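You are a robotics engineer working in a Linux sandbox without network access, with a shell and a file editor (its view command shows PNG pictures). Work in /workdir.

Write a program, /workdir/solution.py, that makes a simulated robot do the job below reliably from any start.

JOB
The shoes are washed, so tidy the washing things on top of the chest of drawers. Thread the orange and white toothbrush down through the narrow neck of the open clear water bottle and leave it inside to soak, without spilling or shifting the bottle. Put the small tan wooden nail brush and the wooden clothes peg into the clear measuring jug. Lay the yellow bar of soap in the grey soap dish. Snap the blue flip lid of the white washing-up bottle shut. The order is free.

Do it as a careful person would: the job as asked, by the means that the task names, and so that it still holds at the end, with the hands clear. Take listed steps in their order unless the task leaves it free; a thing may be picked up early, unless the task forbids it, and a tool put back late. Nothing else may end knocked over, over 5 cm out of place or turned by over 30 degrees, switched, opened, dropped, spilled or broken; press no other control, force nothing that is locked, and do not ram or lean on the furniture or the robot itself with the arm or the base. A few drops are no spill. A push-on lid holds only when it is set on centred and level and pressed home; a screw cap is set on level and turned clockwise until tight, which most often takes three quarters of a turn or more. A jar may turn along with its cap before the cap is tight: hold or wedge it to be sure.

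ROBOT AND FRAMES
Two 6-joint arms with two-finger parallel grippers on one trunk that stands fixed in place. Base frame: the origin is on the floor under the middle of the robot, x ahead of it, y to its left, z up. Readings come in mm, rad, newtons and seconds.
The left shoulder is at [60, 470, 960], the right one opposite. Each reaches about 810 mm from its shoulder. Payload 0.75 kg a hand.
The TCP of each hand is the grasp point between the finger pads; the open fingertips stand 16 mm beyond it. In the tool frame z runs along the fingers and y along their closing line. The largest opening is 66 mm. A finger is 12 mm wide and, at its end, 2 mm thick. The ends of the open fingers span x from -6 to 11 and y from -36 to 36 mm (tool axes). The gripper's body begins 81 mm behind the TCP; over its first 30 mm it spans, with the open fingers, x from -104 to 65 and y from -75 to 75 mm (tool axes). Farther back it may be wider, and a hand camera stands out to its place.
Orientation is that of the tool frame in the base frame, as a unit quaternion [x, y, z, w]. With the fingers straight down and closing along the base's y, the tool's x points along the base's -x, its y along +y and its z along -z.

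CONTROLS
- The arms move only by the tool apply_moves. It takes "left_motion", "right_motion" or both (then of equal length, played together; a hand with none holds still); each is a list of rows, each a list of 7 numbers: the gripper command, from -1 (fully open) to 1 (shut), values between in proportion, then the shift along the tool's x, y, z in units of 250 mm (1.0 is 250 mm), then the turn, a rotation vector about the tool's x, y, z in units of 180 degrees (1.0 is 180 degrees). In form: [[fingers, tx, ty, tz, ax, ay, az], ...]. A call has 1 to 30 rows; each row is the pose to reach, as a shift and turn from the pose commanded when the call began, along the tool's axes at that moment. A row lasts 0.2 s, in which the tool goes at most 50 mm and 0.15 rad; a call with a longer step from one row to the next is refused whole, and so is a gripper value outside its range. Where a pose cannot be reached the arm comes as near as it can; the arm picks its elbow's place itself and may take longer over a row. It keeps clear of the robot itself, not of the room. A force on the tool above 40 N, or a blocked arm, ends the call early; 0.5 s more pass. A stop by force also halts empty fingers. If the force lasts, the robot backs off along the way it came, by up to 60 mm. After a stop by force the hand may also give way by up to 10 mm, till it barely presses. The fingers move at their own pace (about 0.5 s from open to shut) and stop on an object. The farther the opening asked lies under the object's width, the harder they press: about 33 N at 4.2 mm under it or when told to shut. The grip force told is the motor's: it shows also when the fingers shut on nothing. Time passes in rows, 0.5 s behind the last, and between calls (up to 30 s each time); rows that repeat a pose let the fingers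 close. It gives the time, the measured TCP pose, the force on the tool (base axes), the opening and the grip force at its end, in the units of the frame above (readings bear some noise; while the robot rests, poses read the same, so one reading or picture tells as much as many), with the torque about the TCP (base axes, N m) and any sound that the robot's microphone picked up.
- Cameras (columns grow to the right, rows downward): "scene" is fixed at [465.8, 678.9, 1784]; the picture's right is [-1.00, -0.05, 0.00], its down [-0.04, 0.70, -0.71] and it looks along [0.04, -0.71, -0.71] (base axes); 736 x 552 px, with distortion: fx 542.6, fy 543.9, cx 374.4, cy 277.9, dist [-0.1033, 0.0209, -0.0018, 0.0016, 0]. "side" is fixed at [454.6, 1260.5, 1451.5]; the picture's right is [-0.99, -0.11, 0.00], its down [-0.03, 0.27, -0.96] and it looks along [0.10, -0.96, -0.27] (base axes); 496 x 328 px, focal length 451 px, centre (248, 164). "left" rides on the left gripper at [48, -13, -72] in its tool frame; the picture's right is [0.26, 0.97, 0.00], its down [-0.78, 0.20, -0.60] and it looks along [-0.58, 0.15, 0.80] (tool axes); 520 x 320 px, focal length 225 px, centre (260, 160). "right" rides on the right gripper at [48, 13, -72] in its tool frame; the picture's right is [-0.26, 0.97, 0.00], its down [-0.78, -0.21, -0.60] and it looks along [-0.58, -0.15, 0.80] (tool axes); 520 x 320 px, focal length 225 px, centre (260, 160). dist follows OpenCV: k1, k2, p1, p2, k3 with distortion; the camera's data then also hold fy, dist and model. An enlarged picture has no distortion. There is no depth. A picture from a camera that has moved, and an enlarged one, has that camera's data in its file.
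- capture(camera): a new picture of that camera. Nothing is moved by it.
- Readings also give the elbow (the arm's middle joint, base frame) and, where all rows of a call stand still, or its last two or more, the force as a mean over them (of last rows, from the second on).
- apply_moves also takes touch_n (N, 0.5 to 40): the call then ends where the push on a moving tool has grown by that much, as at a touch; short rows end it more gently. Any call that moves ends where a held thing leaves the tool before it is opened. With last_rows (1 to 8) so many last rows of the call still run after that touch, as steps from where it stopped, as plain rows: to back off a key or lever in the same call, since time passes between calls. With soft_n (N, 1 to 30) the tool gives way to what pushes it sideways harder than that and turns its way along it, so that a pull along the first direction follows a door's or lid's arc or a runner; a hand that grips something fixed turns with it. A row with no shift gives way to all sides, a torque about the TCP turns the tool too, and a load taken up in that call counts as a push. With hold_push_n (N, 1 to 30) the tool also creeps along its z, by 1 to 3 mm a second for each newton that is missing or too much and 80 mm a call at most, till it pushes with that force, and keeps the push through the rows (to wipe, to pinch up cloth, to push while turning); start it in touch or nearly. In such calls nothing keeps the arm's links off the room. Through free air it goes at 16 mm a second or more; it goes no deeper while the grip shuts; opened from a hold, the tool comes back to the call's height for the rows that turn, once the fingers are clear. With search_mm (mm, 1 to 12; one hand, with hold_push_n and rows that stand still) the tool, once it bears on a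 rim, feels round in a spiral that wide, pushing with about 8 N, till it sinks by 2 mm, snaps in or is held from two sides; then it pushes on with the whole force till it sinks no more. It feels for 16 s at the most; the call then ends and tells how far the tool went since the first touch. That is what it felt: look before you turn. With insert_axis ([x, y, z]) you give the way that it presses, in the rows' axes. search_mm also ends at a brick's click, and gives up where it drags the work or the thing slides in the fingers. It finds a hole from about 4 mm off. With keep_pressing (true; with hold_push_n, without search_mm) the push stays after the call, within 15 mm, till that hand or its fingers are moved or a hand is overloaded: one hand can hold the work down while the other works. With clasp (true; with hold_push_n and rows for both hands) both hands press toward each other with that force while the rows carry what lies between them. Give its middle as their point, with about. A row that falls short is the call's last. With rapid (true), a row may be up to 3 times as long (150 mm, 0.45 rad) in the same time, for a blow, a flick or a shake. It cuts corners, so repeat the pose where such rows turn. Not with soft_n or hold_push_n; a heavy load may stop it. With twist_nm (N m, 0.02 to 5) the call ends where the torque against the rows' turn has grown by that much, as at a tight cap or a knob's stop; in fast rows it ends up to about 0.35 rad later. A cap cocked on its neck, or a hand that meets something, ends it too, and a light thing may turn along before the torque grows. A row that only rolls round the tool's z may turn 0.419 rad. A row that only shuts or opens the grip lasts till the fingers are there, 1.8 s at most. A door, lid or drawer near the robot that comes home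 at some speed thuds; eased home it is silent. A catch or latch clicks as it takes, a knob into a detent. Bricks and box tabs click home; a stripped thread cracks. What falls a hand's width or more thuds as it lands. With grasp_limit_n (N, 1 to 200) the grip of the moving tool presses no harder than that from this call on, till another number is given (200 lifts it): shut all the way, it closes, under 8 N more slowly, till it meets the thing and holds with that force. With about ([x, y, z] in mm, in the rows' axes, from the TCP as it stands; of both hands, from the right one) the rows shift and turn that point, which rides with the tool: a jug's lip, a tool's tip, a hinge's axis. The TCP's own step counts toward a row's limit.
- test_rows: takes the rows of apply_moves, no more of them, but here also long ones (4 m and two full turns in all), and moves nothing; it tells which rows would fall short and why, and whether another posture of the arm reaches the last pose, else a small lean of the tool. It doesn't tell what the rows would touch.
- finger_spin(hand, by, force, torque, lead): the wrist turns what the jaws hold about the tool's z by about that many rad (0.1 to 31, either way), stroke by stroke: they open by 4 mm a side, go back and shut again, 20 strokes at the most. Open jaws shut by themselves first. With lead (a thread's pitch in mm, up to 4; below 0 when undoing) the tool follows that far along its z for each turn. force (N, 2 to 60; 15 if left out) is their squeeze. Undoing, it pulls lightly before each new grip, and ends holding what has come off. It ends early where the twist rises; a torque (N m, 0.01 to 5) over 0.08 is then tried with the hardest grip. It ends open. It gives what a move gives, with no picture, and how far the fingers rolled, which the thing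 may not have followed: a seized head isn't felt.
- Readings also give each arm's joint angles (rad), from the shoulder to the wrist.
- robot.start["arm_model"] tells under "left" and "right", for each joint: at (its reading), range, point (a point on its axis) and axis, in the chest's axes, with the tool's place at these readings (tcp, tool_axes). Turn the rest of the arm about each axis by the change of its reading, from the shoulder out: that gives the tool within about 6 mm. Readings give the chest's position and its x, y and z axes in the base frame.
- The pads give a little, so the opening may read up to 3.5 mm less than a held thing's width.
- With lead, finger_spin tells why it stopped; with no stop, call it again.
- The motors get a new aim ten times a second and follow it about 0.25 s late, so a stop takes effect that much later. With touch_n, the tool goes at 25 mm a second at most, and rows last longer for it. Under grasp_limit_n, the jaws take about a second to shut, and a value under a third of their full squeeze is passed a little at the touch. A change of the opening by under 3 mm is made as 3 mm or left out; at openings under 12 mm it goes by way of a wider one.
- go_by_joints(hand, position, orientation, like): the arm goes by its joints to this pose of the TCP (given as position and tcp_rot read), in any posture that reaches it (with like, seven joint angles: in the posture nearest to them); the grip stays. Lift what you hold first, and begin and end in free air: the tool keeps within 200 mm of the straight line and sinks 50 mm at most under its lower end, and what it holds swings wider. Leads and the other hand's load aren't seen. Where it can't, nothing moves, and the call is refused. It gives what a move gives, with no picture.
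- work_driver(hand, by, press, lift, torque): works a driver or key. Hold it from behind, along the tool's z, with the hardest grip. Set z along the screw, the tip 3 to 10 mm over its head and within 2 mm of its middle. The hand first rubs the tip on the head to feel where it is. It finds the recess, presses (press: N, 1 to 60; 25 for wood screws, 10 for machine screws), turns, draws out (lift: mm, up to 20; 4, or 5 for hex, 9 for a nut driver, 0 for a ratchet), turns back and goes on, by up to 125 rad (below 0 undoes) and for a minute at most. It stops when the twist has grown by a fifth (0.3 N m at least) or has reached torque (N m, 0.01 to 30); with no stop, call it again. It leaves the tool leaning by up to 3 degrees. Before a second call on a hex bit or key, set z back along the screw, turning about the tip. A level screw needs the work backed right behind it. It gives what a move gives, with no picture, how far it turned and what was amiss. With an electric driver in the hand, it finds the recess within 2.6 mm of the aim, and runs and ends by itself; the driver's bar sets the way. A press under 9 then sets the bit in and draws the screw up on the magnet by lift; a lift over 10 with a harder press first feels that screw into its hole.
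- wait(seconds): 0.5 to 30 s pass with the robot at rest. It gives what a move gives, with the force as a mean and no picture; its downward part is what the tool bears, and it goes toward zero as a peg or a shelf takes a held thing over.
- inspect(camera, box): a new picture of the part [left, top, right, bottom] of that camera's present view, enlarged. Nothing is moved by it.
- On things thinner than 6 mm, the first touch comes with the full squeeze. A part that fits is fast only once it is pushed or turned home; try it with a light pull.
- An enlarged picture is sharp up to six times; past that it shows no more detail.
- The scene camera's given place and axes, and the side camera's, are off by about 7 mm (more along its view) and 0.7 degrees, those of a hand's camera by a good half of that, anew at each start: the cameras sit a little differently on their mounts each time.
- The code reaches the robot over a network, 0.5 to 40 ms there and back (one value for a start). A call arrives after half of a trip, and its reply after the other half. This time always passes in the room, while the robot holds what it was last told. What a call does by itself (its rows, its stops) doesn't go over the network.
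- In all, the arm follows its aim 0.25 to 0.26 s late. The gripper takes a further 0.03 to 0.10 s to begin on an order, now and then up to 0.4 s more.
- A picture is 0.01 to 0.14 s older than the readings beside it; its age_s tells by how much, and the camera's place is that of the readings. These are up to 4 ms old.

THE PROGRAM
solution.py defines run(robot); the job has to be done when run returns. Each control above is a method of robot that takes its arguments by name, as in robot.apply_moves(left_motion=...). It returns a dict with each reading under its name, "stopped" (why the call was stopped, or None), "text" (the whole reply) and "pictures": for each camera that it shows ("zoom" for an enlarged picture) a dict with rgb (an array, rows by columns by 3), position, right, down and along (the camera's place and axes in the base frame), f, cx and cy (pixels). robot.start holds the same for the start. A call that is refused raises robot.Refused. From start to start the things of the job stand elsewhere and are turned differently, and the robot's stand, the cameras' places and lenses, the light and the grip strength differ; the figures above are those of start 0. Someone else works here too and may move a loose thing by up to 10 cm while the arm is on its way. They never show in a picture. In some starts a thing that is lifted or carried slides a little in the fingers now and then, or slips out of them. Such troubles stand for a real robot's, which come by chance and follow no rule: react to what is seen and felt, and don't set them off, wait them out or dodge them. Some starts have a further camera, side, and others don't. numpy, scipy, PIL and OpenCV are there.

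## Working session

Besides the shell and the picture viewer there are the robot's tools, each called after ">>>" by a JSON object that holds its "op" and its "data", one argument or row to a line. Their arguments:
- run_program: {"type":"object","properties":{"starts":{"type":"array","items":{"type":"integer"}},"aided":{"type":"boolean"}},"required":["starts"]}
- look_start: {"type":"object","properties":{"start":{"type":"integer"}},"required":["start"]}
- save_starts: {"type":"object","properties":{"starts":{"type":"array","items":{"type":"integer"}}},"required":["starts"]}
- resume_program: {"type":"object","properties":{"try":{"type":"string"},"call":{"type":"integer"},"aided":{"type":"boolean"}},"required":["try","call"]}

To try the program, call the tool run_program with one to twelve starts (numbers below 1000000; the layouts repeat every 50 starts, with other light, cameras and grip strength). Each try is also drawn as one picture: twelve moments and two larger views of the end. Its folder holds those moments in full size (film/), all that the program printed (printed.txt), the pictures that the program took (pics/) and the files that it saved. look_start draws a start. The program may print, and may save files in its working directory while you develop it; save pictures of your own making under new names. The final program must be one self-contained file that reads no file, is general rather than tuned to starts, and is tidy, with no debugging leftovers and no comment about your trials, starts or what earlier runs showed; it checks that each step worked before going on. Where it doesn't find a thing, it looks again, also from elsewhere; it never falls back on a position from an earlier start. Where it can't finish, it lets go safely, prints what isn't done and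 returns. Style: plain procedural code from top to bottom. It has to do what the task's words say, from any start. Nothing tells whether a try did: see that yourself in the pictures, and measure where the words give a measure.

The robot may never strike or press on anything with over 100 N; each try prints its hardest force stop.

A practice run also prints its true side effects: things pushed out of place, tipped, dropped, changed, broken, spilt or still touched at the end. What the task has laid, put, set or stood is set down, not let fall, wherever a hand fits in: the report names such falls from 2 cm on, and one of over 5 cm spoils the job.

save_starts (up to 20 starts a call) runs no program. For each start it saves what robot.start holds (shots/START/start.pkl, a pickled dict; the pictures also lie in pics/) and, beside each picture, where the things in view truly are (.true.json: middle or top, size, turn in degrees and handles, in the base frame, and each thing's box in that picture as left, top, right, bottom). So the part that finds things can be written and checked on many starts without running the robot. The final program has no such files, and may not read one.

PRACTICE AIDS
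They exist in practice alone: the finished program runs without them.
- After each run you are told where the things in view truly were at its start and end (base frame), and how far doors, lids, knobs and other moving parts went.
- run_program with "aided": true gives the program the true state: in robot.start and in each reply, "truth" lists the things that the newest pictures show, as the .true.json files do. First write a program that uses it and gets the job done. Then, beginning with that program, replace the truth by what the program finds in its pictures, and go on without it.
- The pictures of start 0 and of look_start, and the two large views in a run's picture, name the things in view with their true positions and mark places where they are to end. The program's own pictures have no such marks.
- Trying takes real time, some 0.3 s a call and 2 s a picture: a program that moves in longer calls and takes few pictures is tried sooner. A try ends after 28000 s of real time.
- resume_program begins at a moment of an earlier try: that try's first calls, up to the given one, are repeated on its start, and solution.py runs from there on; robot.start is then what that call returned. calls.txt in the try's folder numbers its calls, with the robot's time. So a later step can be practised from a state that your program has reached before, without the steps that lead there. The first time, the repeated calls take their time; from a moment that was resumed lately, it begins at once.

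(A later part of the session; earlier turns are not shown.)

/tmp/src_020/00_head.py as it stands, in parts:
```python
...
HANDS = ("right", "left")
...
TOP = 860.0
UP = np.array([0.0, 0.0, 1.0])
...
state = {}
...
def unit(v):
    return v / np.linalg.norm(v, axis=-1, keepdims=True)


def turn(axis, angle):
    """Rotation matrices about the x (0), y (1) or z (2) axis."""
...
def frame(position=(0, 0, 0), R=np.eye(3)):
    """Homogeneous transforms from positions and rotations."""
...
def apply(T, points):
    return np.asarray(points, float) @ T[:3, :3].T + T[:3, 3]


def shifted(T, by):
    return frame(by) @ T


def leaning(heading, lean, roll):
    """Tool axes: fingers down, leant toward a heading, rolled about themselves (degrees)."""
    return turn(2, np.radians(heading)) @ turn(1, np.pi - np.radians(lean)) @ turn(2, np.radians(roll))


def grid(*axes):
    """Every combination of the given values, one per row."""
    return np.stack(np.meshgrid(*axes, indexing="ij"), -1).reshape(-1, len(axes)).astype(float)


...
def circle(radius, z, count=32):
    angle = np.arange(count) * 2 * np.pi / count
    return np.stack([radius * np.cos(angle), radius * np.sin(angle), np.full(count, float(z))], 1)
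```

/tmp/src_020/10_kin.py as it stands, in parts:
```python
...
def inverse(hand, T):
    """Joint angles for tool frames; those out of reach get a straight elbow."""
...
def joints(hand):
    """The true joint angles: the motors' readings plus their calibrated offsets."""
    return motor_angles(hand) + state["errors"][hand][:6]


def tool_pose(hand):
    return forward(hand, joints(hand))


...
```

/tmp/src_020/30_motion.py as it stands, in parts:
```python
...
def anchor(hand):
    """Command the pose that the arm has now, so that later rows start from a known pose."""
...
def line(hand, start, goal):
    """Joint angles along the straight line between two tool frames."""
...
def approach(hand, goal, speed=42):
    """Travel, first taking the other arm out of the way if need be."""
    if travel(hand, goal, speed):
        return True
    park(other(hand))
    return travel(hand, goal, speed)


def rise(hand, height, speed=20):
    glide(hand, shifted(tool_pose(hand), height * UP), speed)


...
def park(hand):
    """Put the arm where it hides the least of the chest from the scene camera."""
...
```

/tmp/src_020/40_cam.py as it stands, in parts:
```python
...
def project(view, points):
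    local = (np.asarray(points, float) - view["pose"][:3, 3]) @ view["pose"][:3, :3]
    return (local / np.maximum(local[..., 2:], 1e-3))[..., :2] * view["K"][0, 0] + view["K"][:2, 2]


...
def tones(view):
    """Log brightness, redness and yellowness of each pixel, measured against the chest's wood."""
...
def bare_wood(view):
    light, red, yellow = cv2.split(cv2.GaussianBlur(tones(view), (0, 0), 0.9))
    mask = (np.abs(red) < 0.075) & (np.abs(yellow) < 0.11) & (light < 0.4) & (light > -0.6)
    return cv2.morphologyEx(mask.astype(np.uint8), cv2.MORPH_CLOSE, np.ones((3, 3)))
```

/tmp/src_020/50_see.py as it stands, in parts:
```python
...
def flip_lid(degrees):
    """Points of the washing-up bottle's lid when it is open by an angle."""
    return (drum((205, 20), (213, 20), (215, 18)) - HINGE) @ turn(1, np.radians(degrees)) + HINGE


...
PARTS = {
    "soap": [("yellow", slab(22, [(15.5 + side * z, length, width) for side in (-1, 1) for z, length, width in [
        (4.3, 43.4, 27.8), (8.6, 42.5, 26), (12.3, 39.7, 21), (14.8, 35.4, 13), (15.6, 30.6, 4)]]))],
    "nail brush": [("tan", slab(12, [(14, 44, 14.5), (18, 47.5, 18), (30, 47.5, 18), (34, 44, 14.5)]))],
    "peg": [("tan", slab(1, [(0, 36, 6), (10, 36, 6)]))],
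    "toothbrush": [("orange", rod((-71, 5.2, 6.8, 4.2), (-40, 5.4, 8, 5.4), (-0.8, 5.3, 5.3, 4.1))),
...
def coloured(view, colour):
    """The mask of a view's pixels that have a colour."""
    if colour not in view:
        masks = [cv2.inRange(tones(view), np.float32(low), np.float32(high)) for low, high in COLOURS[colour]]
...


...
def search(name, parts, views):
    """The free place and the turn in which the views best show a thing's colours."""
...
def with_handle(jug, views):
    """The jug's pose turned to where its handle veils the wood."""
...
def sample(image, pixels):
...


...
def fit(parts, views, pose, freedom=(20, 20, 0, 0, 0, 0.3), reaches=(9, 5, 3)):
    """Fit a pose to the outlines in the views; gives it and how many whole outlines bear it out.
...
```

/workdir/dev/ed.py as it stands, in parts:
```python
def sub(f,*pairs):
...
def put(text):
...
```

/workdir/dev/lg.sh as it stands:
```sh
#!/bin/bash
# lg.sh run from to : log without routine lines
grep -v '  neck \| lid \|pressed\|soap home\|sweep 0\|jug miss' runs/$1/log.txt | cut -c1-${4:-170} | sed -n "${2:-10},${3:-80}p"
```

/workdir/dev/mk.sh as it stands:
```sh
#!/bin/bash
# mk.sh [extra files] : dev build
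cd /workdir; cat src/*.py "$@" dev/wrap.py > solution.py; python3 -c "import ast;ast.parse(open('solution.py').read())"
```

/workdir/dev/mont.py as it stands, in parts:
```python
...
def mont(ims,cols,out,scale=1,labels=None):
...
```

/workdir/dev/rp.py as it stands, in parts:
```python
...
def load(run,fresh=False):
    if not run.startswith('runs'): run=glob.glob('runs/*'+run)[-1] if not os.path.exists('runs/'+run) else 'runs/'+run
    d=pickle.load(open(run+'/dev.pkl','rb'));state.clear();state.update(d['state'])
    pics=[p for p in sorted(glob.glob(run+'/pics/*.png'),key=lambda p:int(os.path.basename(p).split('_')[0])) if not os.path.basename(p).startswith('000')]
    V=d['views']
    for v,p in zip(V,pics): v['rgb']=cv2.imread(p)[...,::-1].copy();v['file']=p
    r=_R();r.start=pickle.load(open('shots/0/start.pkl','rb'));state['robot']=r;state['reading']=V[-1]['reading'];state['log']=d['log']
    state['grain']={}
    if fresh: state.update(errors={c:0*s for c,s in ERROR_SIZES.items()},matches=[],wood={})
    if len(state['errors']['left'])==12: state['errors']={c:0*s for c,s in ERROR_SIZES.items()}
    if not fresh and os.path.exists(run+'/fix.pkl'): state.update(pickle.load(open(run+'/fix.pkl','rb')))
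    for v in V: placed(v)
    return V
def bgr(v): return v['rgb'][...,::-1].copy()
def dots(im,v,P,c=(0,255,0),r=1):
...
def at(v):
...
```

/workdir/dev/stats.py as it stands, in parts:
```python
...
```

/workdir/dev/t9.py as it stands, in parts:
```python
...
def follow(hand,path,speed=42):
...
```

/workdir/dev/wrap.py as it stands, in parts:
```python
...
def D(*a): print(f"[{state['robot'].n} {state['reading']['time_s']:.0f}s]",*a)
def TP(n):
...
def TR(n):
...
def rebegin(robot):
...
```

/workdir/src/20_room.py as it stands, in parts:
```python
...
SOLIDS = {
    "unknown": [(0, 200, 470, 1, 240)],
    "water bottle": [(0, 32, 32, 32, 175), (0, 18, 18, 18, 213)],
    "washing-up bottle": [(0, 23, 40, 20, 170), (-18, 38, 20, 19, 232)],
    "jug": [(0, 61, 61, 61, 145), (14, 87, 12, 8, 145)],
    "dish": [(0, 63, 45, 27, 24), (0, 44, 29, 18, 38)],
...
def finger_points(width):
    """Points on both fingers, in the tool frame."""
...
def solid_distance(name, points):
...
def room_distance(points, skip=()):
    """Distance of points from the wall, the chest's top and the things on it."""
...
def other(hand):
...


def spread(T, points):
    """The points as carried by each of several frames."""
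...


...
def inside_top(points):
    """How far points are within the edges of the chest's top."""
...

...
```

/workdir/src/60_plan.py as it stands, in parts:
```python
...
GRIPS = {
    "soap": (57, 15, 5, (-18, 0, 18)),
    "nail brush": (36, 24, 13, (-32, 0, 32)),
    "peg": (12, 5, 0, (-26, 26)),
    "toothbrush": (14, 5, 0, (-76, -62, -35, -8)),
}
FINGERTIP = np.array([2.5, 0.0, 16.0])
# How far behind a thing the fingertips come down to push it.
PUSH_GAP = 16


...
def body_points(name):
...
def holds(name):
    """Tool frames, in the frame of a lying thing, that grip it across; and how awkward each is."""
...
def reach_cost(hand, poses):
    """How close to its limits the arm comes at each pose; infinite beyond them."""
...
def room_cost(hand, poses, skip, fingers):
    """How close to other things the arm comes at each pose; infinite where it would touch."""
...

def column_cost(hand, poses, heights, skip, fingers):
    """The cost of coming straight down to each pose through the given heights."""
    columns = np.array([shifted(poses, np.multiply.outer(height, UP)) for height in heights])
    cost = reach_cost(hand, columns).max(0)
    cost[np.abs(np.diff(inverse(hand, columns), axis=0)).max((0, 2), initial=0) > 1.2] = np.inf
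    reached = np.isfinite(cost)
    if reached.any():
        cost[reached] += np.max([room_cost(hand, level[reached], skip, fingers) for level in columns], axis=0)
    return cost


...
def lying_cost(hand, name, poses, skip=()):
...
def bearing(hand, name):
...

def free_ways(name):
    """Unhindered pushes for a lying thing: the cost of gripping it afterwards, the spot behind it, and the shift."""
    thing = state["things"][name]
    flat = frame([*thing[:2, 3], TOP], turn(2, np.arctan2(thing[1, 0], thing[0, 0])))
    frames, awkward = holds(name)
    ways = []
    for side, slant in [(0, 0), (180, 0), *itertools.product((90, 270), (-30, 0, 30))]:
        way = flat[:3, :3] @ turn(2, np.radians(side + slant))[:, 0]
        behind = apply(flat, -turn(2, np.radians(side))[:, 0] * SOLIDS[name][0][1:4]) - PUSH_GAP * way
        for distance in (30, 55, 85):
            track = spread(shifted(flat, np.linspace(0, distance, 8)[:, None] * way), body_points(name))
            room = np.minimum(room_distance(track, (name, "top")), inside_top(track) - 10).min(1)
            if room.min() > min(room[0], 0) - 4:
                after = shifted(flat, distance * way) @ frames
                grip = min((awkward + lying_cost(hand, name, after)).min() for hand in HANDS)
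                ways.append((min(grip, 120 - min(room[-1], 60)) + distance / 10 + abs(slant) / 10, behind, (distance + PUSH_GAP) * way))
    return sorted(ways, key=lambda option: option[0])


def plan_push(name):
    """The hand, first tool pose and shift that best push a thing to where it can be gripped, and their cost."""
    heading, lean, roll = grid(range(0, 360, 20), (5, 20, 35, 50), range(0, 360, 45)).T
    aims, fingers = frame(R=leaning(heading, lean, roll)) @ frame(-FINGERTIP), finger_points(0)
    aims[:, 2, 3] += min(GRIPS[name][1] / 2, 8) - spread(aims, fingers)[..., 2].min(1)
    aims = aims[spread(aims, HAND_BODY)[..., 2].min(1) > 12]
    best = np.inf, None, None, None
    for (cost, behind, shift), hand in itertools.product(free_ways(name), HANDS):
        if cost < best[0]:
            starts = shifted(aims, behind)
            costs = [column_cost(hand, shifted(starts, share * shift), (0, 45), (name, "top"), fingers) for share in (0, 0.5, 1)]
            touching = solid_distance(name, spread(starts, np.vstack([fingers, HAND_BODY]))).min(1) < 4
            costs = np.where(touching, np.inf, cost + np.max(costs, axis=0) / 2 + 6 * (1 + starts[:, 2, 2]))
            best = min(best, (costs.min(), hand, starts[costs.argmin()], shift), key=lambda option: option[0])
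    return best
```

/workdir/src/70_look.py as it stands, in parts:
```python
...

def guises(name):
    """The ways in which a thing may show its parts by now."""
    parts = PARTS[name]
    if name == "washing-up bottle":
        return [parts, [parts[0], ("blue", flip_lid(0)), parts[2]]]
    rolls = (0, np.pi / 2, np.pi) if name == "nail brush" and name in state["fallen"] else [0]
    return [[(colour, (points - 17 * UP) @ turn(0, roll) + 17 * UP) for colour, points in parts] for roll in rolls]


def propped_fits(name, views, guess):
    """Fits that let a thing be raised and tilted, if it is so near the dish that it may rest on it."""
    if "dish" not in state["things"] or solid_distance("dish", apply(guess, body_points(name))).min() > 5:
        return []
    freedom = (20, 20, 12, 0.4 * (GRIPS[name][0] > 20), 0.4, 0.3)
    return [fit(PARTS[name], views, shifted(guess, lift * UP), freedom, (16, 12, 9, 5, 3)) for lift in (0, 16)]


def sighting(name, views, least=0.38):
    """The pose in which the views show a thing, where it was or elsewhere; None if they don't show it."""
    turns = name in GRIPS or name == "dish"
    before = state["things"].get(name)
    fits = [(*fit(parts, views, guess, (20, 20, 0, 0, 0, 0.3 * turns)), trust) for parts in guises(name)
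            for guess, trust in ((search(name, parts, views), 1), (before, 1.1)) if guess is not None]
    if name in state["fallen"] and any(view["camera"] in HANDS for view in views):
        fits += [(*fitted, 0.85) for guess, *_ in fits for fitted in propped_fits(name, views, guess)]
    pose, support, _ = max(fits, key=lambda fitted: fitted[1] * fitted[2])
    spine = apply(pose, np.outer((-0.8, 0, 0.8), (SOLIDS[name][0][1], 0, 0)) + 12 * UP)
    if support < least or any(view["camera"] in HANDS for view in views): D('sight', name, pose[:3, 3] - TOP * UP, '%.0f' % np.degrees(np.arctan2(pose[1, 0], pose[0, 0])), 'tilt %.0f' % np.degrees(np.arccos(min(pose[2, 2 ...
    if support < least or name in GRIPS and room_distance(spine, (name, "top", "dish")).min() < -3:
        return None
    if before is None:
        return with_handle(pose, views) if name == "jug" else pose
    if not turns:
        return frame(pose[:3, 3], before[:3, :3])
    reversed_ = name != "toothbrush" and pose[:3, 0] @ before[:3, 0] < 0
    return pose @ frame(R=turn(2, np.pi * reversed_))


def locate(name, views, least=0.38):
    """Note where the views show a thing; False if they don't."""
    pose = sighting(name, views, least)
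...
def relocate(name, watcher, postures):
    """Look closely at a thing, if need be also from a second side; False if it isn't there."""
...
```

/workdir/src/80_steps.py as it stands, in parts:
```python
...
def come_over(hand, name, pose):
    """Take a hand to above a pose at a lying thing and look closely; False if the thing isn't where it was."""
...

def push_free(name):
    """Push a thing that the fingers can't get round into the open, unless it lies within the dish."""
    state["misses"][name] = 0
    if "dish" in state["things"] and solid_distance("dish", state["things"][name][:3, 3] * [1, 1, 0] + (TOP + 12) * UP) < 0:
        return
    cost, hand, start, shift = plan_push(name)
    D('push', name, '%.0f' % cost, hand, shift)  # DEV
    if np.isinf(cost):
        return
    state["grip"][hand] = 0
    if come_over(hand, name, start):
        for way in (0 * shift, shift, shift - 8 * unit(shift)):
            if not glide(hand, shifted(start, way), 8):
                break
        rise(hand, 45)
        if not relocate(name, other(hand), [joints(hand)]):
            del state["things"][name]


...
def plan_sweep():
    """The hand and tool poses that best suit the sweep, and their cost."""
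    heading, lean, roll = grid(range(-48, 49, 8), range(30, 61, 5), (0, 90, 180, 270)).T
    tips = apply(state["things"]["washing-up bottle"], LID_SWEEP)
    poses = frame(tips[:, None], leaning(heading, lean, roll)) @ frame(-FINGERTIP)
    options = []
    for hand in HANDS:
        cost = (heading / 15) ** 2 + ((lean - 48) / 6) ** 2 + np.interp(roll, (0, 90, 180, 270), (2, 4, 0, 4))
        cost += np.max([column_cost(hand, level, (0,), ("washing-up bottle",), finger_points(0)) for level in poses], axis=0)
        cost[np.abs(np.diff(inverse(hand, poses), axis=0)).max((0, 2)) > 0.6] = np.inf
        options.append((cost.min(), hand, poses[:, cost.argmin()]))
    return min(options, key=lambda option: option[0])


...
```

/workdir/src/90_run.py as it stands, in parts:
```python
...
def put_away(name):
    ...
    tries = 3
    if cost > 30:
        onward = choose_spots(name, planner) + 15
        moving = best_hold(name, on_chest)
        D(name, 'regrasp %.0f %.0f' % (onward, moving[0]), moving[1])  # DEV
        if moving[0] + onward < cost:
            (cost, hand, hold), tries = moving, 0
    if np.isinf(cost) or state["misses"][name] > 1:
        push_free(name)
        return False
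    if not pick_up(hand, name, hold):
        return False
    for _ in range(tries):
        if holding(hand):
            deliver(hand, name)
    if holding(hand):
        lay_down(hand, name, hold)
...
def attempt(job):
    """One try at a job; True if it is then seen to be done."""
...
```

```bash
cd /workdir; cp -r src /tmp/src_push; cat > /tmp/e.py <<'EOF'
import sys; sys.path.insert(0,'dev')
from ed import *
sub('60',('''# How far behind a thing the fingertips come down to push it.
PUSH_GAP = 16
''','''# Spots on top of each thing by which a fingertip can slide it.
DRAG_SPOTS = {"soap": grid((-20, 0, 20), [0], [31]), "nail brush": grid((-33, 0, 33), [0], [34]),
              "peg": grid((-24, 0, 24), [0], [10]), "toothbrush": [(-55, 0, 10), (-15, 0, 10), (79, 0, 15)]}
'''),('def plan_push(','def plan_drag('))
sub('80',('def push_free(','def drag_free('))
sub('90',('push_free(','drag_free('))
put('''def free_ways(name):
    """Unhindered shifts of a lying thing, each with the cost of gripping it afterwards; the best come first."""
    thing = state["things"][name]
    flat = frame([*thing[:2, 3], TOP], turn(2, np.arctan2(thing[1, 0], thing[0, 0])))
    frames, awkward = holds(name)
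    ways = []
    for way, distance in itertools.product(circle(1, 0, 16), (35, 70, 110)):
        track = spread(shifted(flat, np.linspace(0, distance, 10)[:, None] * way), body_points(name))
        room = np.minimum(room_distance(track, (name, "top")), inside_top(track) - 10).min(1)
        if room.min() > min(room[0], 3) - 3:
            grip = min((awkward + lying_cost(hand, name, shifted(flat, distance * way) @ frames)).min() for hand in HANDS)
            ways.append((min(grip, 140 - min(room[-1], 50) + distance * way[0] / 3) + distance / 10, distance * way))
    return sorted(ways, key=lambda option: option[0])


def plan_drag(name):
    """The hand, first tool pose and shift that best slide a thing to where it can be gripped, and their cost."""
    heading, lean, roll = grid(range(-120, 121, 12), range(5, 66, 12), range(0, 360, 30)).T
    spots = apply(state["things"][name], DRAG_SPOTS[name])
    poses = (frame(spots[:, None], leaning(heading, lean, roll)) @ frame(-FINGERTIP)).reshape(-1, 4, 4)
    ways, best = free_ways(name), (np.inf, None, None, None)
    for hand in HANDS:
        starts = poses[np.isfinite(column_cost(hand, poses, (0, 45), [name], finger_points(0)))]
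        lever = spread(starts, FINGERTIP[None])[:, 0] - state["things"][name][:3, 3]
        for cost, shift in ways:
            if len(starts) and cost + 12 < best[0]:
                costs = np.max([column_cost(hand, shifted(starts, share * shift), (0, 45), (name, "top"), finger_points(0))
                                for share in (0, 0.5, 1)], axis=0) / 2
                swerve = np.abs(lever @ np.cross(UP, unit(shift))) + np.maximum(-lever @ unit(shift), 0)
                costs += cost + swerve / 4 + 6 * (1 + starts[:, 2, 2])
                best = min(best, (costs.min(), hand, starts[costs.argmin()], shift), key=lambda option: option[0])
    return best


def drag_free(name):
    """Slide a thing that the fingers can't get round into the open under their shut tips, unless it lies in the dish."""
    state["misses"][name] = 0
    if "dish" in state["things"] and solid_distance("dish", [*state["things"][name][:2, 3], TOP + 12]) < 0:
        return
    cost, hand, start, shift = plan_drag(name)
    D('drag', name, '%.0f' % cost, hand, shift, hand and start[:3, 2], hand and start[:3, 1], TR(NAMES[name]))  # DEV
    if np.isinf(cost):
        return
    state["grip"][hand] = 0
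    if come_over(hand, name, start):
        stops = [tool_pose(hand), *shifted(start, [-7 * UP, shift - 7 * UP, shift + 45 * UP])]
        follow(hand, np.vstack([line(hand, a, b) for a, b in zip(stops, stops[1:])]), 7)
        D('dragged', TR(NAMES[name]))  # DEV
        if not relocate(name, other(hand), [joints(hand)]):
            del state["things"][name]
''')
EOF
python3 /tmp/e.py; cat >> dev/wrap.py <<'EOF'
NAMES={'water bottle':'water bottle','jug':'measuring jug','dish':'soap dish','soap':'bar of soap','nail brush':'nail brush','peg':'clothes peg','toothbrush':'toothbrush','cap':'lid'}
EOF
cat > /tmp/a.py <<'EOF'
import sys; sys.path.insert(0,'/workdir/dev')
from rp import *
for run,n,call in (('020_start231','soap',133),('020_start225','nail brush',205),('021_start35','nail brush',294),('021_start36','nail brush',293),('021_start38','toothbrush',356),('021_start43','nail brush',292),('021_start45','nail brush',239)):
    V=load(run);t=time.time()
    v=[v for v in V if v['n']>=call and n in v['things']][0];at(v)
    c,h,S,s=plan_drag(n);print(run,n,c,h,h and (apply(np.linalg.inv(state['things'][n]),apply(S,FINGERTIP)),S[:3,2],s),'%.0fs'%(time.time()-t))
    if h:
        Q=np.vstack([line(h,a,b) for a,b in zip(*(lambda x:(x,x[1:]))(shifted(S,[45*UP,-7*UP,s-7*UP,s+45*UP])))]);print('    maxstep',np.abs(np.diff(Q,axis=0)).max())
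EOF
python3 /tmp/a.py
```

```text
020_start231 soap 7.022831811449526 right (array([-0.,  0., 31.]), array([-0. , -0.1, -1. ]), array([ 0., 70.,  0.])) 4s
    maxstep 0.023894671411706536
020_start225 nail brush 10.600307665639459 right (array([ 0.,  0., 34.]), array([ 0.7,  0.3, -0.6]), array([-32.3,  13.4,   0. ])) 2s
    maxstep 0.02301986095122821
021_start35 nail brush inf None None 0s
021_start36 nail brush 19.300900157580934 left (array([-33.,   0.,  34.]), array([ 0.8,  0.2, -0.6]), array([-70.,   0.,   0.])) 0s
    maxstep 0.060676955088403206
021_start38 toothbrush 18.71359720601513 right (array([-15.,   0.,  10.]), array([ 0.6,  0.1, -0.8]), array([-101.6,   42.1,    0. ])) 0s
    maxstep 0.031027437031915017
021_start43 nail brush 29.792731731109612 right (array([-0.,  0., 34.]), array([ 0.8, -0.2, -0.6]), array([-49.5,  49.5,   0. ])) 0s
    maxstep 0.025215058417640268
021_start45 nail brush 12.76103386709528 right (array([ 0.,  0., 34.]), array([ 0.8, -0.2, -0.6]), array([-64.7,  26.8,   0. ])) 1s
    maxstep 0.025456299528533455
```

```bash
cd /workdir; cat > /tmp/e.py <<'EOF'
import sys; sys.path.insert(0,'dev')
from ed import *
sub('60',('def column_cost(','def passage_cost('))
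put('''def passage_cost(hand, stages, skip, fingers):
    """For each column of poses, the cost of passing through them stage by stage."""
    cost = reach_cost(hand, stages).max(0)
    cost[np.abs(np.diff(inverse(hand, stages), axis=0)).max((0, 2)) > 1.2] = np.inf
    reached = np.isfinite(cost)
    if reached.any():
        cost[reached] += np.max([room_cost(hand, stage[reached], skip, fingers) for stage in stages], axis=0)
    return cost


def column_cost(hand, poses, heights, skip, fingers):
    """The cost of coming straight down to each pose through the given heights."""
    return passage_cost(hand, np.array([shifted(poses, np.multiply.outer(height, UP)) for height in heights]), skip, fingers)


def plan_drag(name):
    """The hand and tool poses that best slide a thing to where it can be gripped, and their cost."""
    heading, lean, roll = grid(range(-120, 121, 12), range(5, 66, 12), range(0, 360, 30)).T
    spots = apply(state["things"][name], DRAG_SPOTS[name])
    poses = (frame(spots[:, None], leaning(heading, lean, roll)) @ frame(-FINGERTIP)).reshape(-1, 4, 4)
    ways, best = free_ways(name), (np.inf, None, None)
    for hand in HANDS:
        starts = poses[np.isfinite(column_cost(hand, poses, (0, 45), [name], finger_points(0)))]
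        lever = spread(starts, FINGERTIP[None])[:, 0] - state["things"][name][:3, 3]
        for cost, shift in ways:
            if len(starts) and cost + 12 < best[0]:
                stages = np.array([shifted(starts, by) for by in (45 * UP, 0 * UP, shift / 2, shift, shift + 45 * UP)])
                swerve = np.abs(lever @ np.cross(UP, unit(shift))) + np.maximum(-lever @ unit(shift), 0)
                costs = cost + swerve / 4 + 6 * (1 + starts[:, 2, 2])
                costs += passage_cost(hand, stages, (name, "top"), finger_points(0)) / 2
                best = min(best, (costs.min(), hand, stages[:, costs.argmin()]), key=lambda option: option[0])
    return best


def drag_free(name):
    """Slide a thing that the fingers can't get round into the open under their shut tips, unless it lies in the dish."""
    state["misses"][name] = 0
    if "dish" in state["things"] and solid_distance("dish", [*state["things"][name][:2, 3], TOP + 12]) < 0:
        return
    cost, hand, poses = plan_drag(name)
    D('drag', name, '%.0f' % cost, hand, hand and ((poses[3] - poses[1])[:2, 3], poses[0, :3, 2], poses[0, :3, 1]), TR(NAMES[name]))  # DEV
    if np.isinf(cost):
        return
    state["grip"][hand] = 0
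    if come_over(hand, name, poses[1]):
        stops = [tool_pose(hand), *shifted(poses[1:-1], -7 * UP), poses[-1]]
        follow(hand, np.vstack([line(hand, a, b) for a, b in zip(stops, stops[1:])]), 7)
        if not relocate(name, other(hand), [joints(hand)]):
            del state["things"][name]
        D('dragged', TR(NAMES[name]))  # DEV
''')
sub('80',('''np.max([column_cost(hand, level, (0,), ("washing-up bottle",), finger_points(0)) for level in poses], axis=0)''','''passage_cost(hand, poses, ["washing-up bottle"], finger_points(0))'''))
EOF
python3 /tmp/e.py; cat > dev/res.py <<'EOF'
"res.py RUN CALL NAME : dev build that goes on from an earlier run's state"
import sys,pickle,base64,os
run,call,name=sys.argv[1],int(sys.argv[2]),sys.argv[3]
d=pickle.load(open(f'/workdir/runs/{run}/dev.pkl','rb'));v=[v for v in d['views'] if v['n']>call][0]
S={k:d['state'][k] for k in('top','wall','wood','drag')};S.update(errors=v['errors'],things=v['things'],fallen={name})
import numpy as np
def plain(x): return {k:plain(y) for k,y in x.items()} if isinstance(x,dict) else np.asarray(x).tolist() if not isinstance(x,set) else x
open('/tmp/res_extra.py','w').write(f'''

def _arr(x): return {{k:_arr(y) for k,y in x.items()}} if isinstance(x,dict) else x if isinstance(x,(set,float)) else np.array(x)
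def calibrate(view,steps=0): pass
def run(robot):
    rebegin(robot);state.update(_arr({plain(S)!r}));state['wood']={{k:np.float32(x) for k,x in state['wood'].items()}}
    for h in HANDS: anchor(h)
    print('RESULT',any(attempt({name!r}) for _ in range(6)))
''')
os.system('/workdir/dev/mk.sh /tmp/res_extra.py')
EOF
python3 dev/res.py 020_start225 204 "nail brush"; sed -n 203,206p runs/020_start225/calls.txt
```

```text
203 391.9 s capture
204 396.1 s apply_moves
205 397.3 s inspect
206 397.4 s inspect
```

>>> {"op": "resume_program", "data": {
  "try": "020_start225",
  "call": 204,
  "aided": true
}}

```text
start 225: the program ran to its end; ended at 613 s after 106 calls; force stops 0; side effects: none; picture: runs/022_start225/film.png
truly, at the start (base frame, mm): toothbrush middle [481.0, 4.0, 868.0], turned -106.0 degrees; water bottle middle [582.0, -77.0, 966.0], turned -40.0 degrees; clothes peg middle [506.0, 223.0, 865.0], turned -59.0 degrees; measuring jug middle [628.0, 105.0, 932.0], turned 72.0 degrees; nail brush middle [381.0, 87.0, 877.0], turned -14.0 degrees; washing up bottle flip lid middle [600.0, -300.0, 1074.0], turned to 150.0 degrees (shut 0.0, open 150.0); bar of soap middle [370.0, -122.0, 875.0], turned 48.0 degrees; soap dish middle [441.0, -320.0, 872.0], turned 49.0 degrees; washing up bottle middle [640.0, -300.0, 963.0], turned 90.0 degrees; light switch rocker middle [736.0, -480.0, 1243.0], turned to 7.0 degrees (shut -7.0, open 7.0)
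truly, at the end (base frame, mm): toothbrush middle [489.0, 14.0, 868.0], turned -76.0 degrees; water bottle middle [582.0, -77.0, 966.0], turned -40.0 degrees; clothes peg middle [627.0, 100.0, 870.0], turned -95.0 degrees; measuring jug middle [633.0, 107.0, 932.0], turned 74.0 degrees; nail brush middle [563.0, 72.0, 879.0], turned 112.0 degrees; washing up bottle flip lid middle [640.0, -300.0, 1070.0], turned to -0.0 degrees (shut 0.0, open 150.0); bar of soap middle [440.0, -319.0, 884.0], turned 50.0 degrees; soap dish middle [441.0, -320.0, 872.0], turned 50.0 degrees; top chest drawer middle [464.0, -50.0, 733.0], slid to 0.0 (shut 0.0, open 313.0); lid middle [700.0, -50.0, 866.0], turned 90.0 degrees; second chest drawer middle [464.0, -50.0, 555.0], slid to 0.0 (shut 0.0, open 313.0); washing up bottle middle [640.0, -300.0, 963.0], turned 90.0 degrees
truly, parts that move: washing up bottle flip lid turns from 0 (shut) to 150 (open) degrees: 150 at the start, -0 to 150 on the way, -0 at the end; light switch rocker turns from -7 (shut) to 7 (open) degrees: 7 at the start, 7 to 7 on the way, 7 at the end; top chest drawer slides from 0 (shut) to 313 (open) mm: 0 at the start, 0 to 0 on the way, 0 at the end; second chest drawer slides from 0 (shut) to 313 (open) mm: 0 at the start, 0 to 0 on the way, 0 at the end
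RESULT False
 real 407s cpu 62s
```

```bash
cd /workdir; dev/lg.sh $(ls runs | tail -1) 1 40 210; python3 dev/res.py 021_start38 355 "toothbrush"
```

```text
[8 399s] --- nail brush direct inf None
[8 399s] nail brush regrasp 63 inf None
[8 399s] drag nail brush 11 right (array([-32.3,  13.4]), array([ 0.7,  0.3, -0.6]), array([0.5, 0.2, 0.8])) ([554.0, 71.0, 878.0], 106.0, 90)
[15 419s] sight nail brush [544.5  66.5   0. ] -75 tilt 0 support 2.29 3
[19 425s] sight nail brush [545.   65.4   0. ] -75 tilt 0 support 2.17 3
[19 425s] dragged ([554.0, 72.0, 878.0], 106.0, 90)
[26 438s] --- nail brush direct inf None
[26 438s] nail brush regrasp 63 inf None
[26 438s] drag nail brush 11 right (array([-32.3,  13.4]), array([ 0.7,  0.3, -0.6]), array([0.5, 0.2, 0.8])) ([554.0, 72.0, 878.0], 106.0, 90)
[32 455s] sight nail brush [545.   65.7   0. ] -75 tilt 0 support 2.19 3
[36 461s] sight nail brush [545.1  66.3   0. ] -75 tilt 0 support 2.04 3
[36 461s] dragged ([554.0, 73.0, 878.0], 106.0, 90)
[43 474s] --- nail brush direct inf None
[43 474s] nail brush regrasp 63 inf None
[43 474s] drag nail brush 11 right (array([-32.3,  13.4]), array([ 0.7,  0.3, -0.6]), array([0.5, 0.2, 0.8])) ([554.0, 73.0, 878.0], 106.0, 90)
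[49 493s] sight nail brush [545.1  66.7   0. ] -75 tilt 0 support 2.31 3
[53 500s] sight nail brush [545.4  67.3   0. ] -75 tilt 0 support 2.25 3
[53 500s] dragged ([554.0, 74.0, 878.0], 106.0, 90)
[60 512s] --- nail brush direct inf None
[60 512s] nail brush regrasp 63 inf None
[60 512s] drag nail brush 150 right (array([ 13.4, -32.3]), array([ 0.7,  0.3, -0.6]), array([-0.7,  0.2, -0.7])) ([554.0, 74.0, 878.0], 106.0, 90)
[66 530s] sight nail brush [545.1  68.7   0. ] -76 tilt 0 support 1.77 3
[70 537s] sight nail brush [555.   58.3   0. ] -68 tilt 0 support 1.69 3
[70 537s] dragged ([563.0, 65.0, 878.0], 113.0, 90)
[77 549s] --- nail brush direct inf None
[77 549s] nail brush regrasp 63 inf None
[77 549s] drag nail brush 13 right (array([-49.5,  49.5]), array([ 0.6,  0.5, -0.6]), array([-0.7,  0.1, -0.7])) ([563.0, 65.0, 878.0], 113.0, 90)
[83 568s] sight nail brush [553.8  59.4   0. ] -68 tilt 0 support 1.52 2
[86 575s] sight nail brush [554.9  64.9   0. ] -68 tilt 0 support 1.25 2
[86 575s] dragged ([563.0, 72.0, 879.0], 112.0, 93)
[93 588s] --- nail brush direct inf None
[93 588s] nail brush regrasp 63 inf None
[93 588s] drag nail brush 13 right (array([-64.7,  26.8]), array([ 0.7,  0.3, -0.6]), array([0.5, 0.2, 0.8])) ([563.0, 72.0, 879.0], 112.0, 93)
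[99 606s] sight nail brush [554.3  65.2   0. ] -69 tilt 0 support 2.08 3
[103 613s] sight nail brush [554.9  65.2   0. ] -69 tilt 0 support 1.75 3
[103 613s] dragged ([563.0, 72.0, 879.0], 112.0, 93)
RESULT False
```

```bash
cd /workdir; cat > /tmp/a.py <<'EOF'
import sys; sys.path.insert(0,'/workdir/dev')
from rp import *
V=load('022_start225');ims=[]
for v in V:
    if v['n'] in (13,14,15):
        T=v['things']['nail brush'];c=project(v,apply(T,(0,0,17)));s=v['K'][0,0]/np.linalg.norm(v['pose'][:3,3]-T[:3,3])*70
        M=np.float32([[200/s,0,200-c[0]*200/s],[0,200/s,200-c[1]*200/s]])
        im=dots(bgr(v),v,apply(T,DRAG_SPOTS['nail brush']))
        ims.append(cv2.warpAffine(im,M,(400,400)))
mont(ims,3,'v/a.png')
EOF
python3 /tmp/a.py
```

```text
(no output)
```

View /workdir/v/a.png

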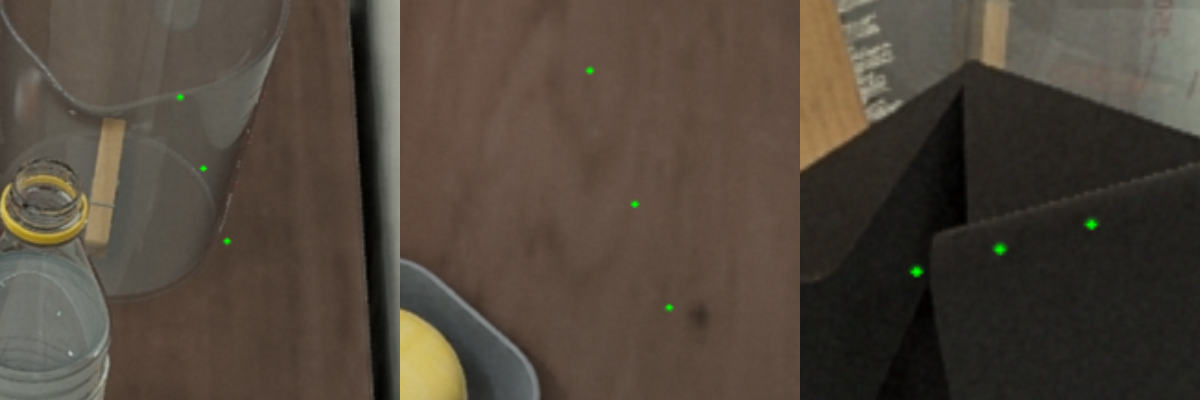

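```bash
cd /workdir; sed -i 's/for v,p in zip(V,pics):/for v,p in zip(V,pics[-len(V):]):/' dev/rp.py; python3 /tmp/a.py
```

```text
(no output)
```

View /workdir/v/a.png

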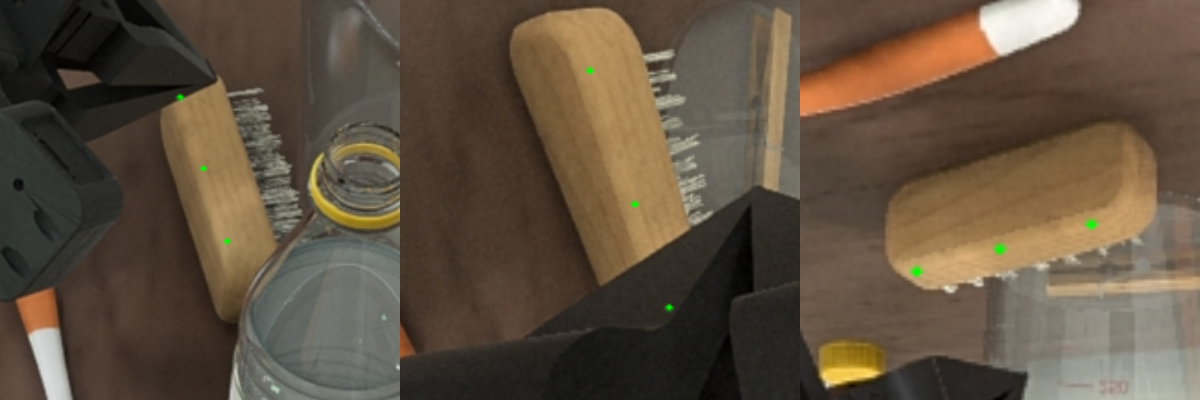

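```bash
cd /workdir; cat > /tmp/e.py <<'EOF'
import sys; sys.path.insert(0,'dev')
from ed import *
put('''def guises(name):
    """The ways in which a thing may show its parts by now."""
    parts = PARTS[name]
    if name == "washing-up bottle":
        return {"open": parts, "shut": [parts[0], ("blue", flip_lid(0)), parts[2]]}
    if name == "nail brush" and name in state["fallen"]:
        block = parts[0][1] - 24 * UP
        return {"on its bristles": parts, "on its back": [("tan", block + 10 * UP)],
                "on its side": [("tan", block @ turn(0, np.pi / 2) + 18 * UP)]}
    return {"plain": parts}


def with_bristles(block, views):
    """The nail brush's pose, from that of its block on its side and the speckle of the bristles next to that."""
    sides = spread(block @ frame([(0, -17, 0), (0, 17, 0)]), grid(range(-30, 31, 3), (-3, 3), range(10, 31, 4)))
    speckle = 0
    for view in views:
        light = np.exp(tones(view)[..., 0])
        rough = np.abs(light - cv2.medianBlur(light, 5)) * (1 - coloured(view, "tan"))
        speckle = speckle + sample(cv2.blur(rough, (5, 5)), project(view, sides)).mean(1)
    return block @ frame((0, 14 * speckle.argmax() - 7, 0))


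def sighting(name, views, least=0.38):
    """The pose in which the views show a thing, where it was or elsewhere; None if they don't show it."""
    turns = name in GRIPS or name == "dish"
    before = state["things"].get(name)
    fits = [(*fit(parts, views, guess, (20, 20, 0, 0, 0, 0.3 * turns)), trust, guise) for guise, parts in guises(name).items()
            for guess, trust in ((search(name, parts, views), 1), (before, 1.1)) if guess is not None]
    if name in state["fallen"] and any(view["camera"] in HANDS for view in views):
        fits += [(*fitted, 0.85, "propped") for guess, *_ in fits for fitted in propped_fits(name, views, guess)]
    pose, support, _, guise = max(fits, key=lambda fitted: fitted[1] * fitted[2])
    if guise == "on its side":
        pose = with_bristles(pose, views)
    spine = apply(pose, np.outer((-0.8, 0, 0.8), (SOLIDS[name][0][1], 0, 0)) + 12 * UP)
    if support < least or any(view["camera"] in HANDS for view in views): D('sight', name, pose[:3, 3] - TOP * UP, '%.0f' % np.degrees(np.arctan2(pose[1, 0], pose[0, 0])), guise, '%.0f' % np.degrees(np.arccos(min(pose[2, 2], 1))), 'support %.2f' % support, len(views))  # DEV
    if support < least or name in GRIPS and room_distance(spine, (name, "top", "dish")).min() < -3:
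        return None
    if before is None:
        return with_handle(pose, views) if name == "jug" else pose
    if not turns:
        return frame(pose[:3, 3], before[:3, :3])
    reversed_ = name != "toothbrush" and pose[:3, 0] @ before[:3, 0] < 0
    return pose @ frame(R=turn(2, np.pi * reversed_))
''')
EOF
python3 /tmp/e.py; cat > /tmp/a.py <<'EOF'
import sys; sys.path.insert(0,'/workdir/dev')
from rp import *
import inspect
def sc(block,views):
    sides = spread(block @ frame([(0, -17, 0), (0, 17, 0)]), grid(range(-30, 31, 3), (-3, 3), range(10, 31, 4)))
    out=[]
    for view in views:
        light = np.exp(tones(view)[..., 0])
        a = np.abs(light - cv2.medianBlur(light, 5)) * (1 - coloured(view, "tan"))
        k=int(2*view['K'][0,0]/np.linalg.norm(view['pose'][:3,3]-block[:3,3]))*2+3;k=np.ones((k,k))
        b = (cv2.morphologyEx(light,cv2.MORPH_CLOSE,k)-cv2.morphologyEx(light,cv2.MORPH_OPEN,k))* (1 - coloured(view, "tan"))
        c = np.float32(1-bare_wood(view))* (1 - coloured(view, "tan"))
        out.append([sample(cv2.blur(r, (5, 5)), project(view, sides)).mean(1) for r in (a*100,b*10,c)])
    return np.sum(out,0)
for run in sorted(glob.glob('runs/021*'))+['runs/022_start225']:
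    d=pickle.load(open(run+'/dev.pkl','rb'))
    if not any(70<v['truth'].get('nail brush',{}).get('tilt',0)<110 and 'nail brush' in v['things'] for v in d['views']): continue
    V=load(run);groups=[]
    for v in V:
        if 70<v['truth'].get('nail brush',{}).get('tilt',0)<110 and 'nail brush' in v['things']:
            if groups and v['n']-groups[-1][-1]['n']==1 and v['by'][-3:]==groups[-1][-1]['by'][-3:]: groups[-1].append(v)
            else: groups.append([v])
    seen=0
    for g in groups:
        if not('scene_tiles' in g[0]['by'] or 'relocate' in g[0]['by']): continue
        at(g[0]);parts=guises('nail brush')['on its side'];P,s=fit(parts,g,state['things']['nail brush'])
        if s<0.5: continue
        seen+=1
        if seen>4: break
        t=np.array(g[-1]['truth']['nail brush']['centre']);print(run,g[0]['n'],[v['camera'][0] for v in g],'true side %.0f'%((t-P[:3,3])@P[:3,1]),sc(P,g).round(2).tolist().__repr__()[:0],*['%.2f/%.2f'%tuple(x) for x in sc(P,g)])
EOF
python3 /tmp/a.py
```

```text
runs/021_start35 286 ['s', 's', 's', 's', 's', 's', 's', 's', 's', 's', 's', 's', 's', 's', 's', 's', 's', 's', 's', 's', 's', 's', 's', 's', 's', 's', 's', 's', 's', 's', 's', 's', 's', 's', 's', 's'] true side 15  3.01/30.14 1.71/20.85 0.18/3.61
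runs/021_start35 372 ['s', 'l'] true side 19  1.31/4.08 0.29/1.68 0.76/0.69
runs/021_start35 434 ['s', 'r', 'l'] true side 15  1.74/11.85 0.52/5.00 1.25/1.80
runs/021_start35 567 ['s', 's', 's', 's', 's', 's', 's', 's', 's', 's', 's', 's', 's', 's', 's', 's', 's', 's', 's', 's', 's', 's', 's', 's', 's', 's', 's', 's', 's', 's', 's', 's', 's', 's', 's', 's', 's', 's', 's', 's', 's', 's', 's', 's', 's'] true side 15  3.63/37.26 2.18/25.68 0.23/4.50
runs/021_start38 254 ['s', 's', 's', 's', 's', 's'] true side -0  12.69/0.25 5.82/0.43 1.32/0.00
runs/021_start38 263 ['s', 'r', 'l'] true side -0  11.02/0.65 5.58/0.49 1.96/0.78
runs/021_start39 256 ['s', 's', 's', 's'] true side -6  30.74/1.17 12.02/1.13 2.42/0.05
runs/021_start39 263 ['s', 'r', 'l'] true side -6  14.72/1.34 7.17/1.08 1.73/0.10
runs/021_start39 276 ['s', 's', 's', 's'] true side -3  21.02/0.62 12.69/0.50 1.05/0.28
runs/021_start39 284 ['s', 'r', 'l'] true side -4  21.98/1.07 10.27/0.67 2.38/0.50
runs/021_start43 287 ['s', 's', 's', 's', 's', 's', 's', 's', 's', 's', 's', 's'] true side 9  1.84/10.52 2.38/5.86 0.17/2.70
runs/021_start43 302 ['s', 'l'] true side 9  0.82/3.70 0.43/1.31 0.81/1.64
runs/021_start43 331 ['s', 's', 's', 's', 's', 's'] true side 9  0.95/5.22 1.19/2.91 0.09/1.35
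runs/021_start43 337 ['s', 's', 's', 's', 's', 's'] true side 10  0.91/5.27 1.19/2.88 0.09/1.35
runs/022_start225 5 ['s', 's', 's', 's'] true side 4  0.69/10.37 0.54/4.99 0.01/1.55
runs/022_start225 13 ['s', 'r', 'l'] true side 4  0.81/9.01 0.69/4.81 0.43/1.28
runs/022_start225 17 ['s', 'r', 'l'] true side 4  0.76/8.04 0.54/4.25 0.60/1.49
runs/022_start225 23 ['s', 's', 's', 's'] true side 4  0.76/11.07 0.57/5.29 0.02/1.56
```

```bash
cd /workdir; sed -i 's/for _ in range(6))/for _ in range(4))/' dev/res.py; python3 dev/res.py 020_start225 204 "nail brush"
```

```text
(no output)
```

>>> {"op": "resume_program", "data": {
  "try": "020_start225",
  "call": 204,
  "aided": true
}}

```text
start 225: the program ran to its end; ended at 584 s after 89 calls; force stops 0; side effects: none; picture: runs/023_start225/film.png
truly, at the start (base frame, mm): toothbrush middle [481.0, 4.0, 868.0], turned -106.0 degrees; water bottle middle [582.0, -77.0, 966.0], turned -40.0 degrees; clothes peg middle [506.0, 223.0, 865.0], turned -59.0 degrees; measuring jug middle [628.0, 105.0, 932.0], turned 72.0 degrees; nail brush middle [381.0, 87.0, 877.0], turned -14.0 degrees; washing up bottle flip lid middle [600.0, -300.0, 1074.0], turned to 150.0 degrees (shut 0.0, open 150.0); bar of soap middle [370.0, -122.0, 875.0], turned 48.0 degrees; soap dish middle [441.0, -320.0, 872.0], turned 49.0 degrees; washing up bottle middle [640.0, -300.0, 963.0], turned 90.0 degrees; light switch rocker middle [736.0, -480.0, 1243.0], turned to 7.0 degrees (shut -7.0, open 7.0)
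truly, at the end (base frame, mm): toothbrush middle [489.0, 14.0, 868.0], turned -76.0 degrees; water bottle middle [582.0, -77.0, 966.0], turned -40.0 degrees; clothes peg middle [624.0, 99.0, 870.0], turned -97.0 degrees; measuring jug middle [629.0, 105.0, 932.0], turned 72.0 degrees; nail brush middle [539.0, 111.0, 878.0], turned 95.0 degrees; washing up bottle flip lid middle [640.0, -300.0, 1070.0], turned to -0.0 degrees (shut 0.0, open 150.0); bar of soap middle [440.0, -319.0, 884.0], turned 50.0 degrees; soap dish middle [441.0, -320.0, 872.0], turned 50.0 degrees
truly, parts that move: washing up bottle flip lid turns from 0 (shut) to 150 (open) degrees: 150 at the start, -0 to 150 on the way, -0 at the end; light switch rocker turns from -7 (shut) to 7 (open) degrees: 7 at the start, 7 to 7 on the way, 7 at the end; top chest drawer slides from 0 (shut) to 313 (open) mm: 0 at the start, 0 to 0 on the way, 0 at the end; second chest drawer slides from 0 (shut) to 313 (open) mm: 0 at the start, 0 to 0 on the way, 0 at the end
RESULT False
 real 288s cpu 49s
```

```bash
cd /workdir; dev/lg.sh $(ls runs | tail -1) 1 40 210 | grep -v regrasp
```

```text
[8 399s] --- nail brush direct inf None
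[8 399s] drag nail brush 11 right (array([-32.3,  13.4]), array([ 0.7,  0.3, -0.6]), array([0.5, 0.2, 0.8])) ([554.0, 71.0, 878.0], 106.0, 90)
[15 420s] sight nail brush [557.6  69.9   0. ] -75 on its side 0 support 2.33 3
The nail brush isn't where it was seen before.
[22 433s] --- nail brush direct inf None
[22 433s] drag nail brush 16 right (array([-49.5,  49.5]), array([ 0.6,  0.5, -0.6]), array([-0.7,  0.1, -0.7])) ([554.0, 71.0, 878.0], 106.0, 90)
[28 452s] sight nail brush [557.8  69.7   0. ] -75 on its side 0 support 1.94 3
[31 459s] sight nail brush [546.   84.4   0. ] 99 on its side 0 support 1.60 2
[31 459s] dragged ([541.0, 87.0, 878.0], 99.0, 90)
[38 472s] --- nail brush direct inf None
[38 472s] drag nail brush 10 right (array([-24.7,  24.7]), array([ 0.6,  0.5, -0.6]), array([-0.7,  0.1, -0.7])) ([541.0, 87.0, 878.0], 99.0, 90)
[44 493s] sight nail brush [546.1  85.3   0. ] -82 on its side 0 support 2.00 3
[47 500s] sight nail brush [529.2  95.2   0. ] -79 on its side 0 support 1.83 2
[47 500s] dragged ([524.0, 97.0, 878.0], 102.0, 90)
[54 513s] --- nail brush direct 52 left
[60 530s] sight nail brush [529.   93.8   0. ] -79 on its side 0 support 2.60 3
[62 534s] grasp miss [0.8 0.3 1. ]
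[64 538s] stop left stopped in row 5 (left hand): the held thing left the tool; the commanded p q3 1.35
The left arm was stopped in row 5 (left hand): the held thing left the tool; the commanded pose is now the measured one
The nail brush slipped out of the fingers.
[86 584s] sight nail brush [543.7 108.8   0. ] 95 on its side 0 support 4.15 8
RESULT False
```

```bash
cd /workdir; python3 dev/res.py 020_start225 70 "none"; cat >> /tmp/res_extra.py <<'EOF'
def attempt(_):
    for name,h in (('nail brush','left'),('soap','right'),('peg','left'),('toothbrush','right')):
        park(other(h));state['grip'][h]=0;k=0
        for lean,roll,depth in ((45,180,7),(45,180,14),(45,135,7),(45,135,14),(45,90,14),(30,180,14)):
            state['robot'].capture(camera='scene');T=shifted(TP(NAMES[name]),[4,-2.5,0]);T[2,3]=TOP
            if name=='toothbrush' and T[:3,0]@state['things'][name][:3,0]<0: T=T@frame(R=turn(2,np.pi))
            state['things'][name]=T
            P=frame(apply(T,DRAG_SPOTS[name][1]),leaning(bearing(h,name),lean,roll))@frame(-FINGERTIP)
            s=np.array([(-30,0,0),(30,0,0),(0,30,0),(0,-30,0),(30,0,0),(-30,0,0)][k],float)*(1 if name!='toothbrush' or k<4 else -1);k+=1
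            if not approach(h,shifted(P,45*UP)): print('RES no way');continue
            stops=[tool_pose(h),shifted(P,-depth*UP),shifted(P,s-depth*UP)]
            follow(h,np.vstack([line(h,a,b) for a,b in zip(stops,stops[1:])]),7)
            e=(tool_pose(h)-P)[:3,3];rise(h,45);state['robot'].capture(camera='scene')
            print('RES',name,lean,roll,depth,s[:2],'tool',e,'thing',(shifted(TP(NAMES[name]),[4,-2.5,0])-T)[:2,3],TR(NAMES[name])[1:])
    return True
EOF
dev/mk.sh /tmp/res_extra.py
```

```text
(no output)
```

>>> {"op": "resume_program", "data": {
  "try": "020_start225",
  "call": 70,
  "aided": true
}}

```text
start 225: the program ran to its end; ended at 433 s after 101 calls; force stops 1, the hardest at 40 N; side effects: none; picture: runs/024_start225/film.png
truly, at the start (base frame, mm): toothbrush middle [481.0, 4.0, 868.0], turned -106.0 degrees; water bottle middle [582.0, -77.0, 966.0], turned -40.0 degrees; clothes peg middle [506.0, 223.0, 865.0], turned -59.0 degrees; measuring jug middle [628.0, 105.0, 932.0], turned 72.0 degrees; nail brush middle [381.0, 87.0, 877.0], turned -14.0 degrees; washing up bottle flip lid middle [600.0, -300.0, 1074.0], turned to 150.0 degrees (shut 0.0, open 150.0); bar of soap middle [370.0, -122.0, 875.0], turned 48.0 degrees; soap dish middle [441.0, -320.0, 872.0], turned 49.0 degrees; washing up bottle middle [640.0, -300.0, 963.0], turned 90.0 degrees; light switch rocker middle [736.0, -480.0, 1243.0], turned to 7.0 degrees (shut -7.0, open 7.0)
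truly, at the end (base frame, mm): toothbrush middle [477.0, 17.0, 868.0], turned -103.0 degrees; water bottle middle [582.0, -77.0, 966.0], turned -40.0 degrees; clothes peg middle [506.0, 223.0, 865.0], turned -59.0 degrees; measuring jug middle [628.0, 105.0, 932.0], turned 72.0 degrees; nail brush middle [380.0, 83.0, 877.0], turned -10.0 degrees; washing up bottle flip lid middle [640.0, -300.0, 1070.0], turned to -0.0 degrees (shut 0.0, open 150.0); bar of soap middle [330.0, -86.0, 875.0], turned 46.0 degrees; soap dish middle [441.0, -320.0, 872.0], turned 49.0 degrees; top chest drawer middle [464.0, -50.0, 733.0], slid to 0.0 (shut 0.0, open 313.0); lid middle [700.0, -50.0, 866.0], turned 90.0 degrees; second chest drawer middle [464.0, -50.0, 555.0], slid to 0.0 (shut 0.0, open 313.0); washing up bottle middle [640.0, -300.0, 963.0], turned 90.0 degrees
truly, parts that move: washing up bottle flip lid turns from 0 (shut) to 150 (open) degrees: 150 at the start, -0 to 150 on the way, -0 at the end; light switch rocker turns from -7 (shut) to 7 (open) degrees: 7 at the start, 7 to 7 on the way, 7 at the end; top chest drawer slides from 0 (shut) to 313 (open) mm: 0 at the start, 0 to 0 on the way, 0 at the end; second chest drawer slides from 0 (shut) to 313 (open) mm: 0 at the start, 0 to 0 on the way, 0 at the end
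RESULT True
 real 510s cpu 3s
```

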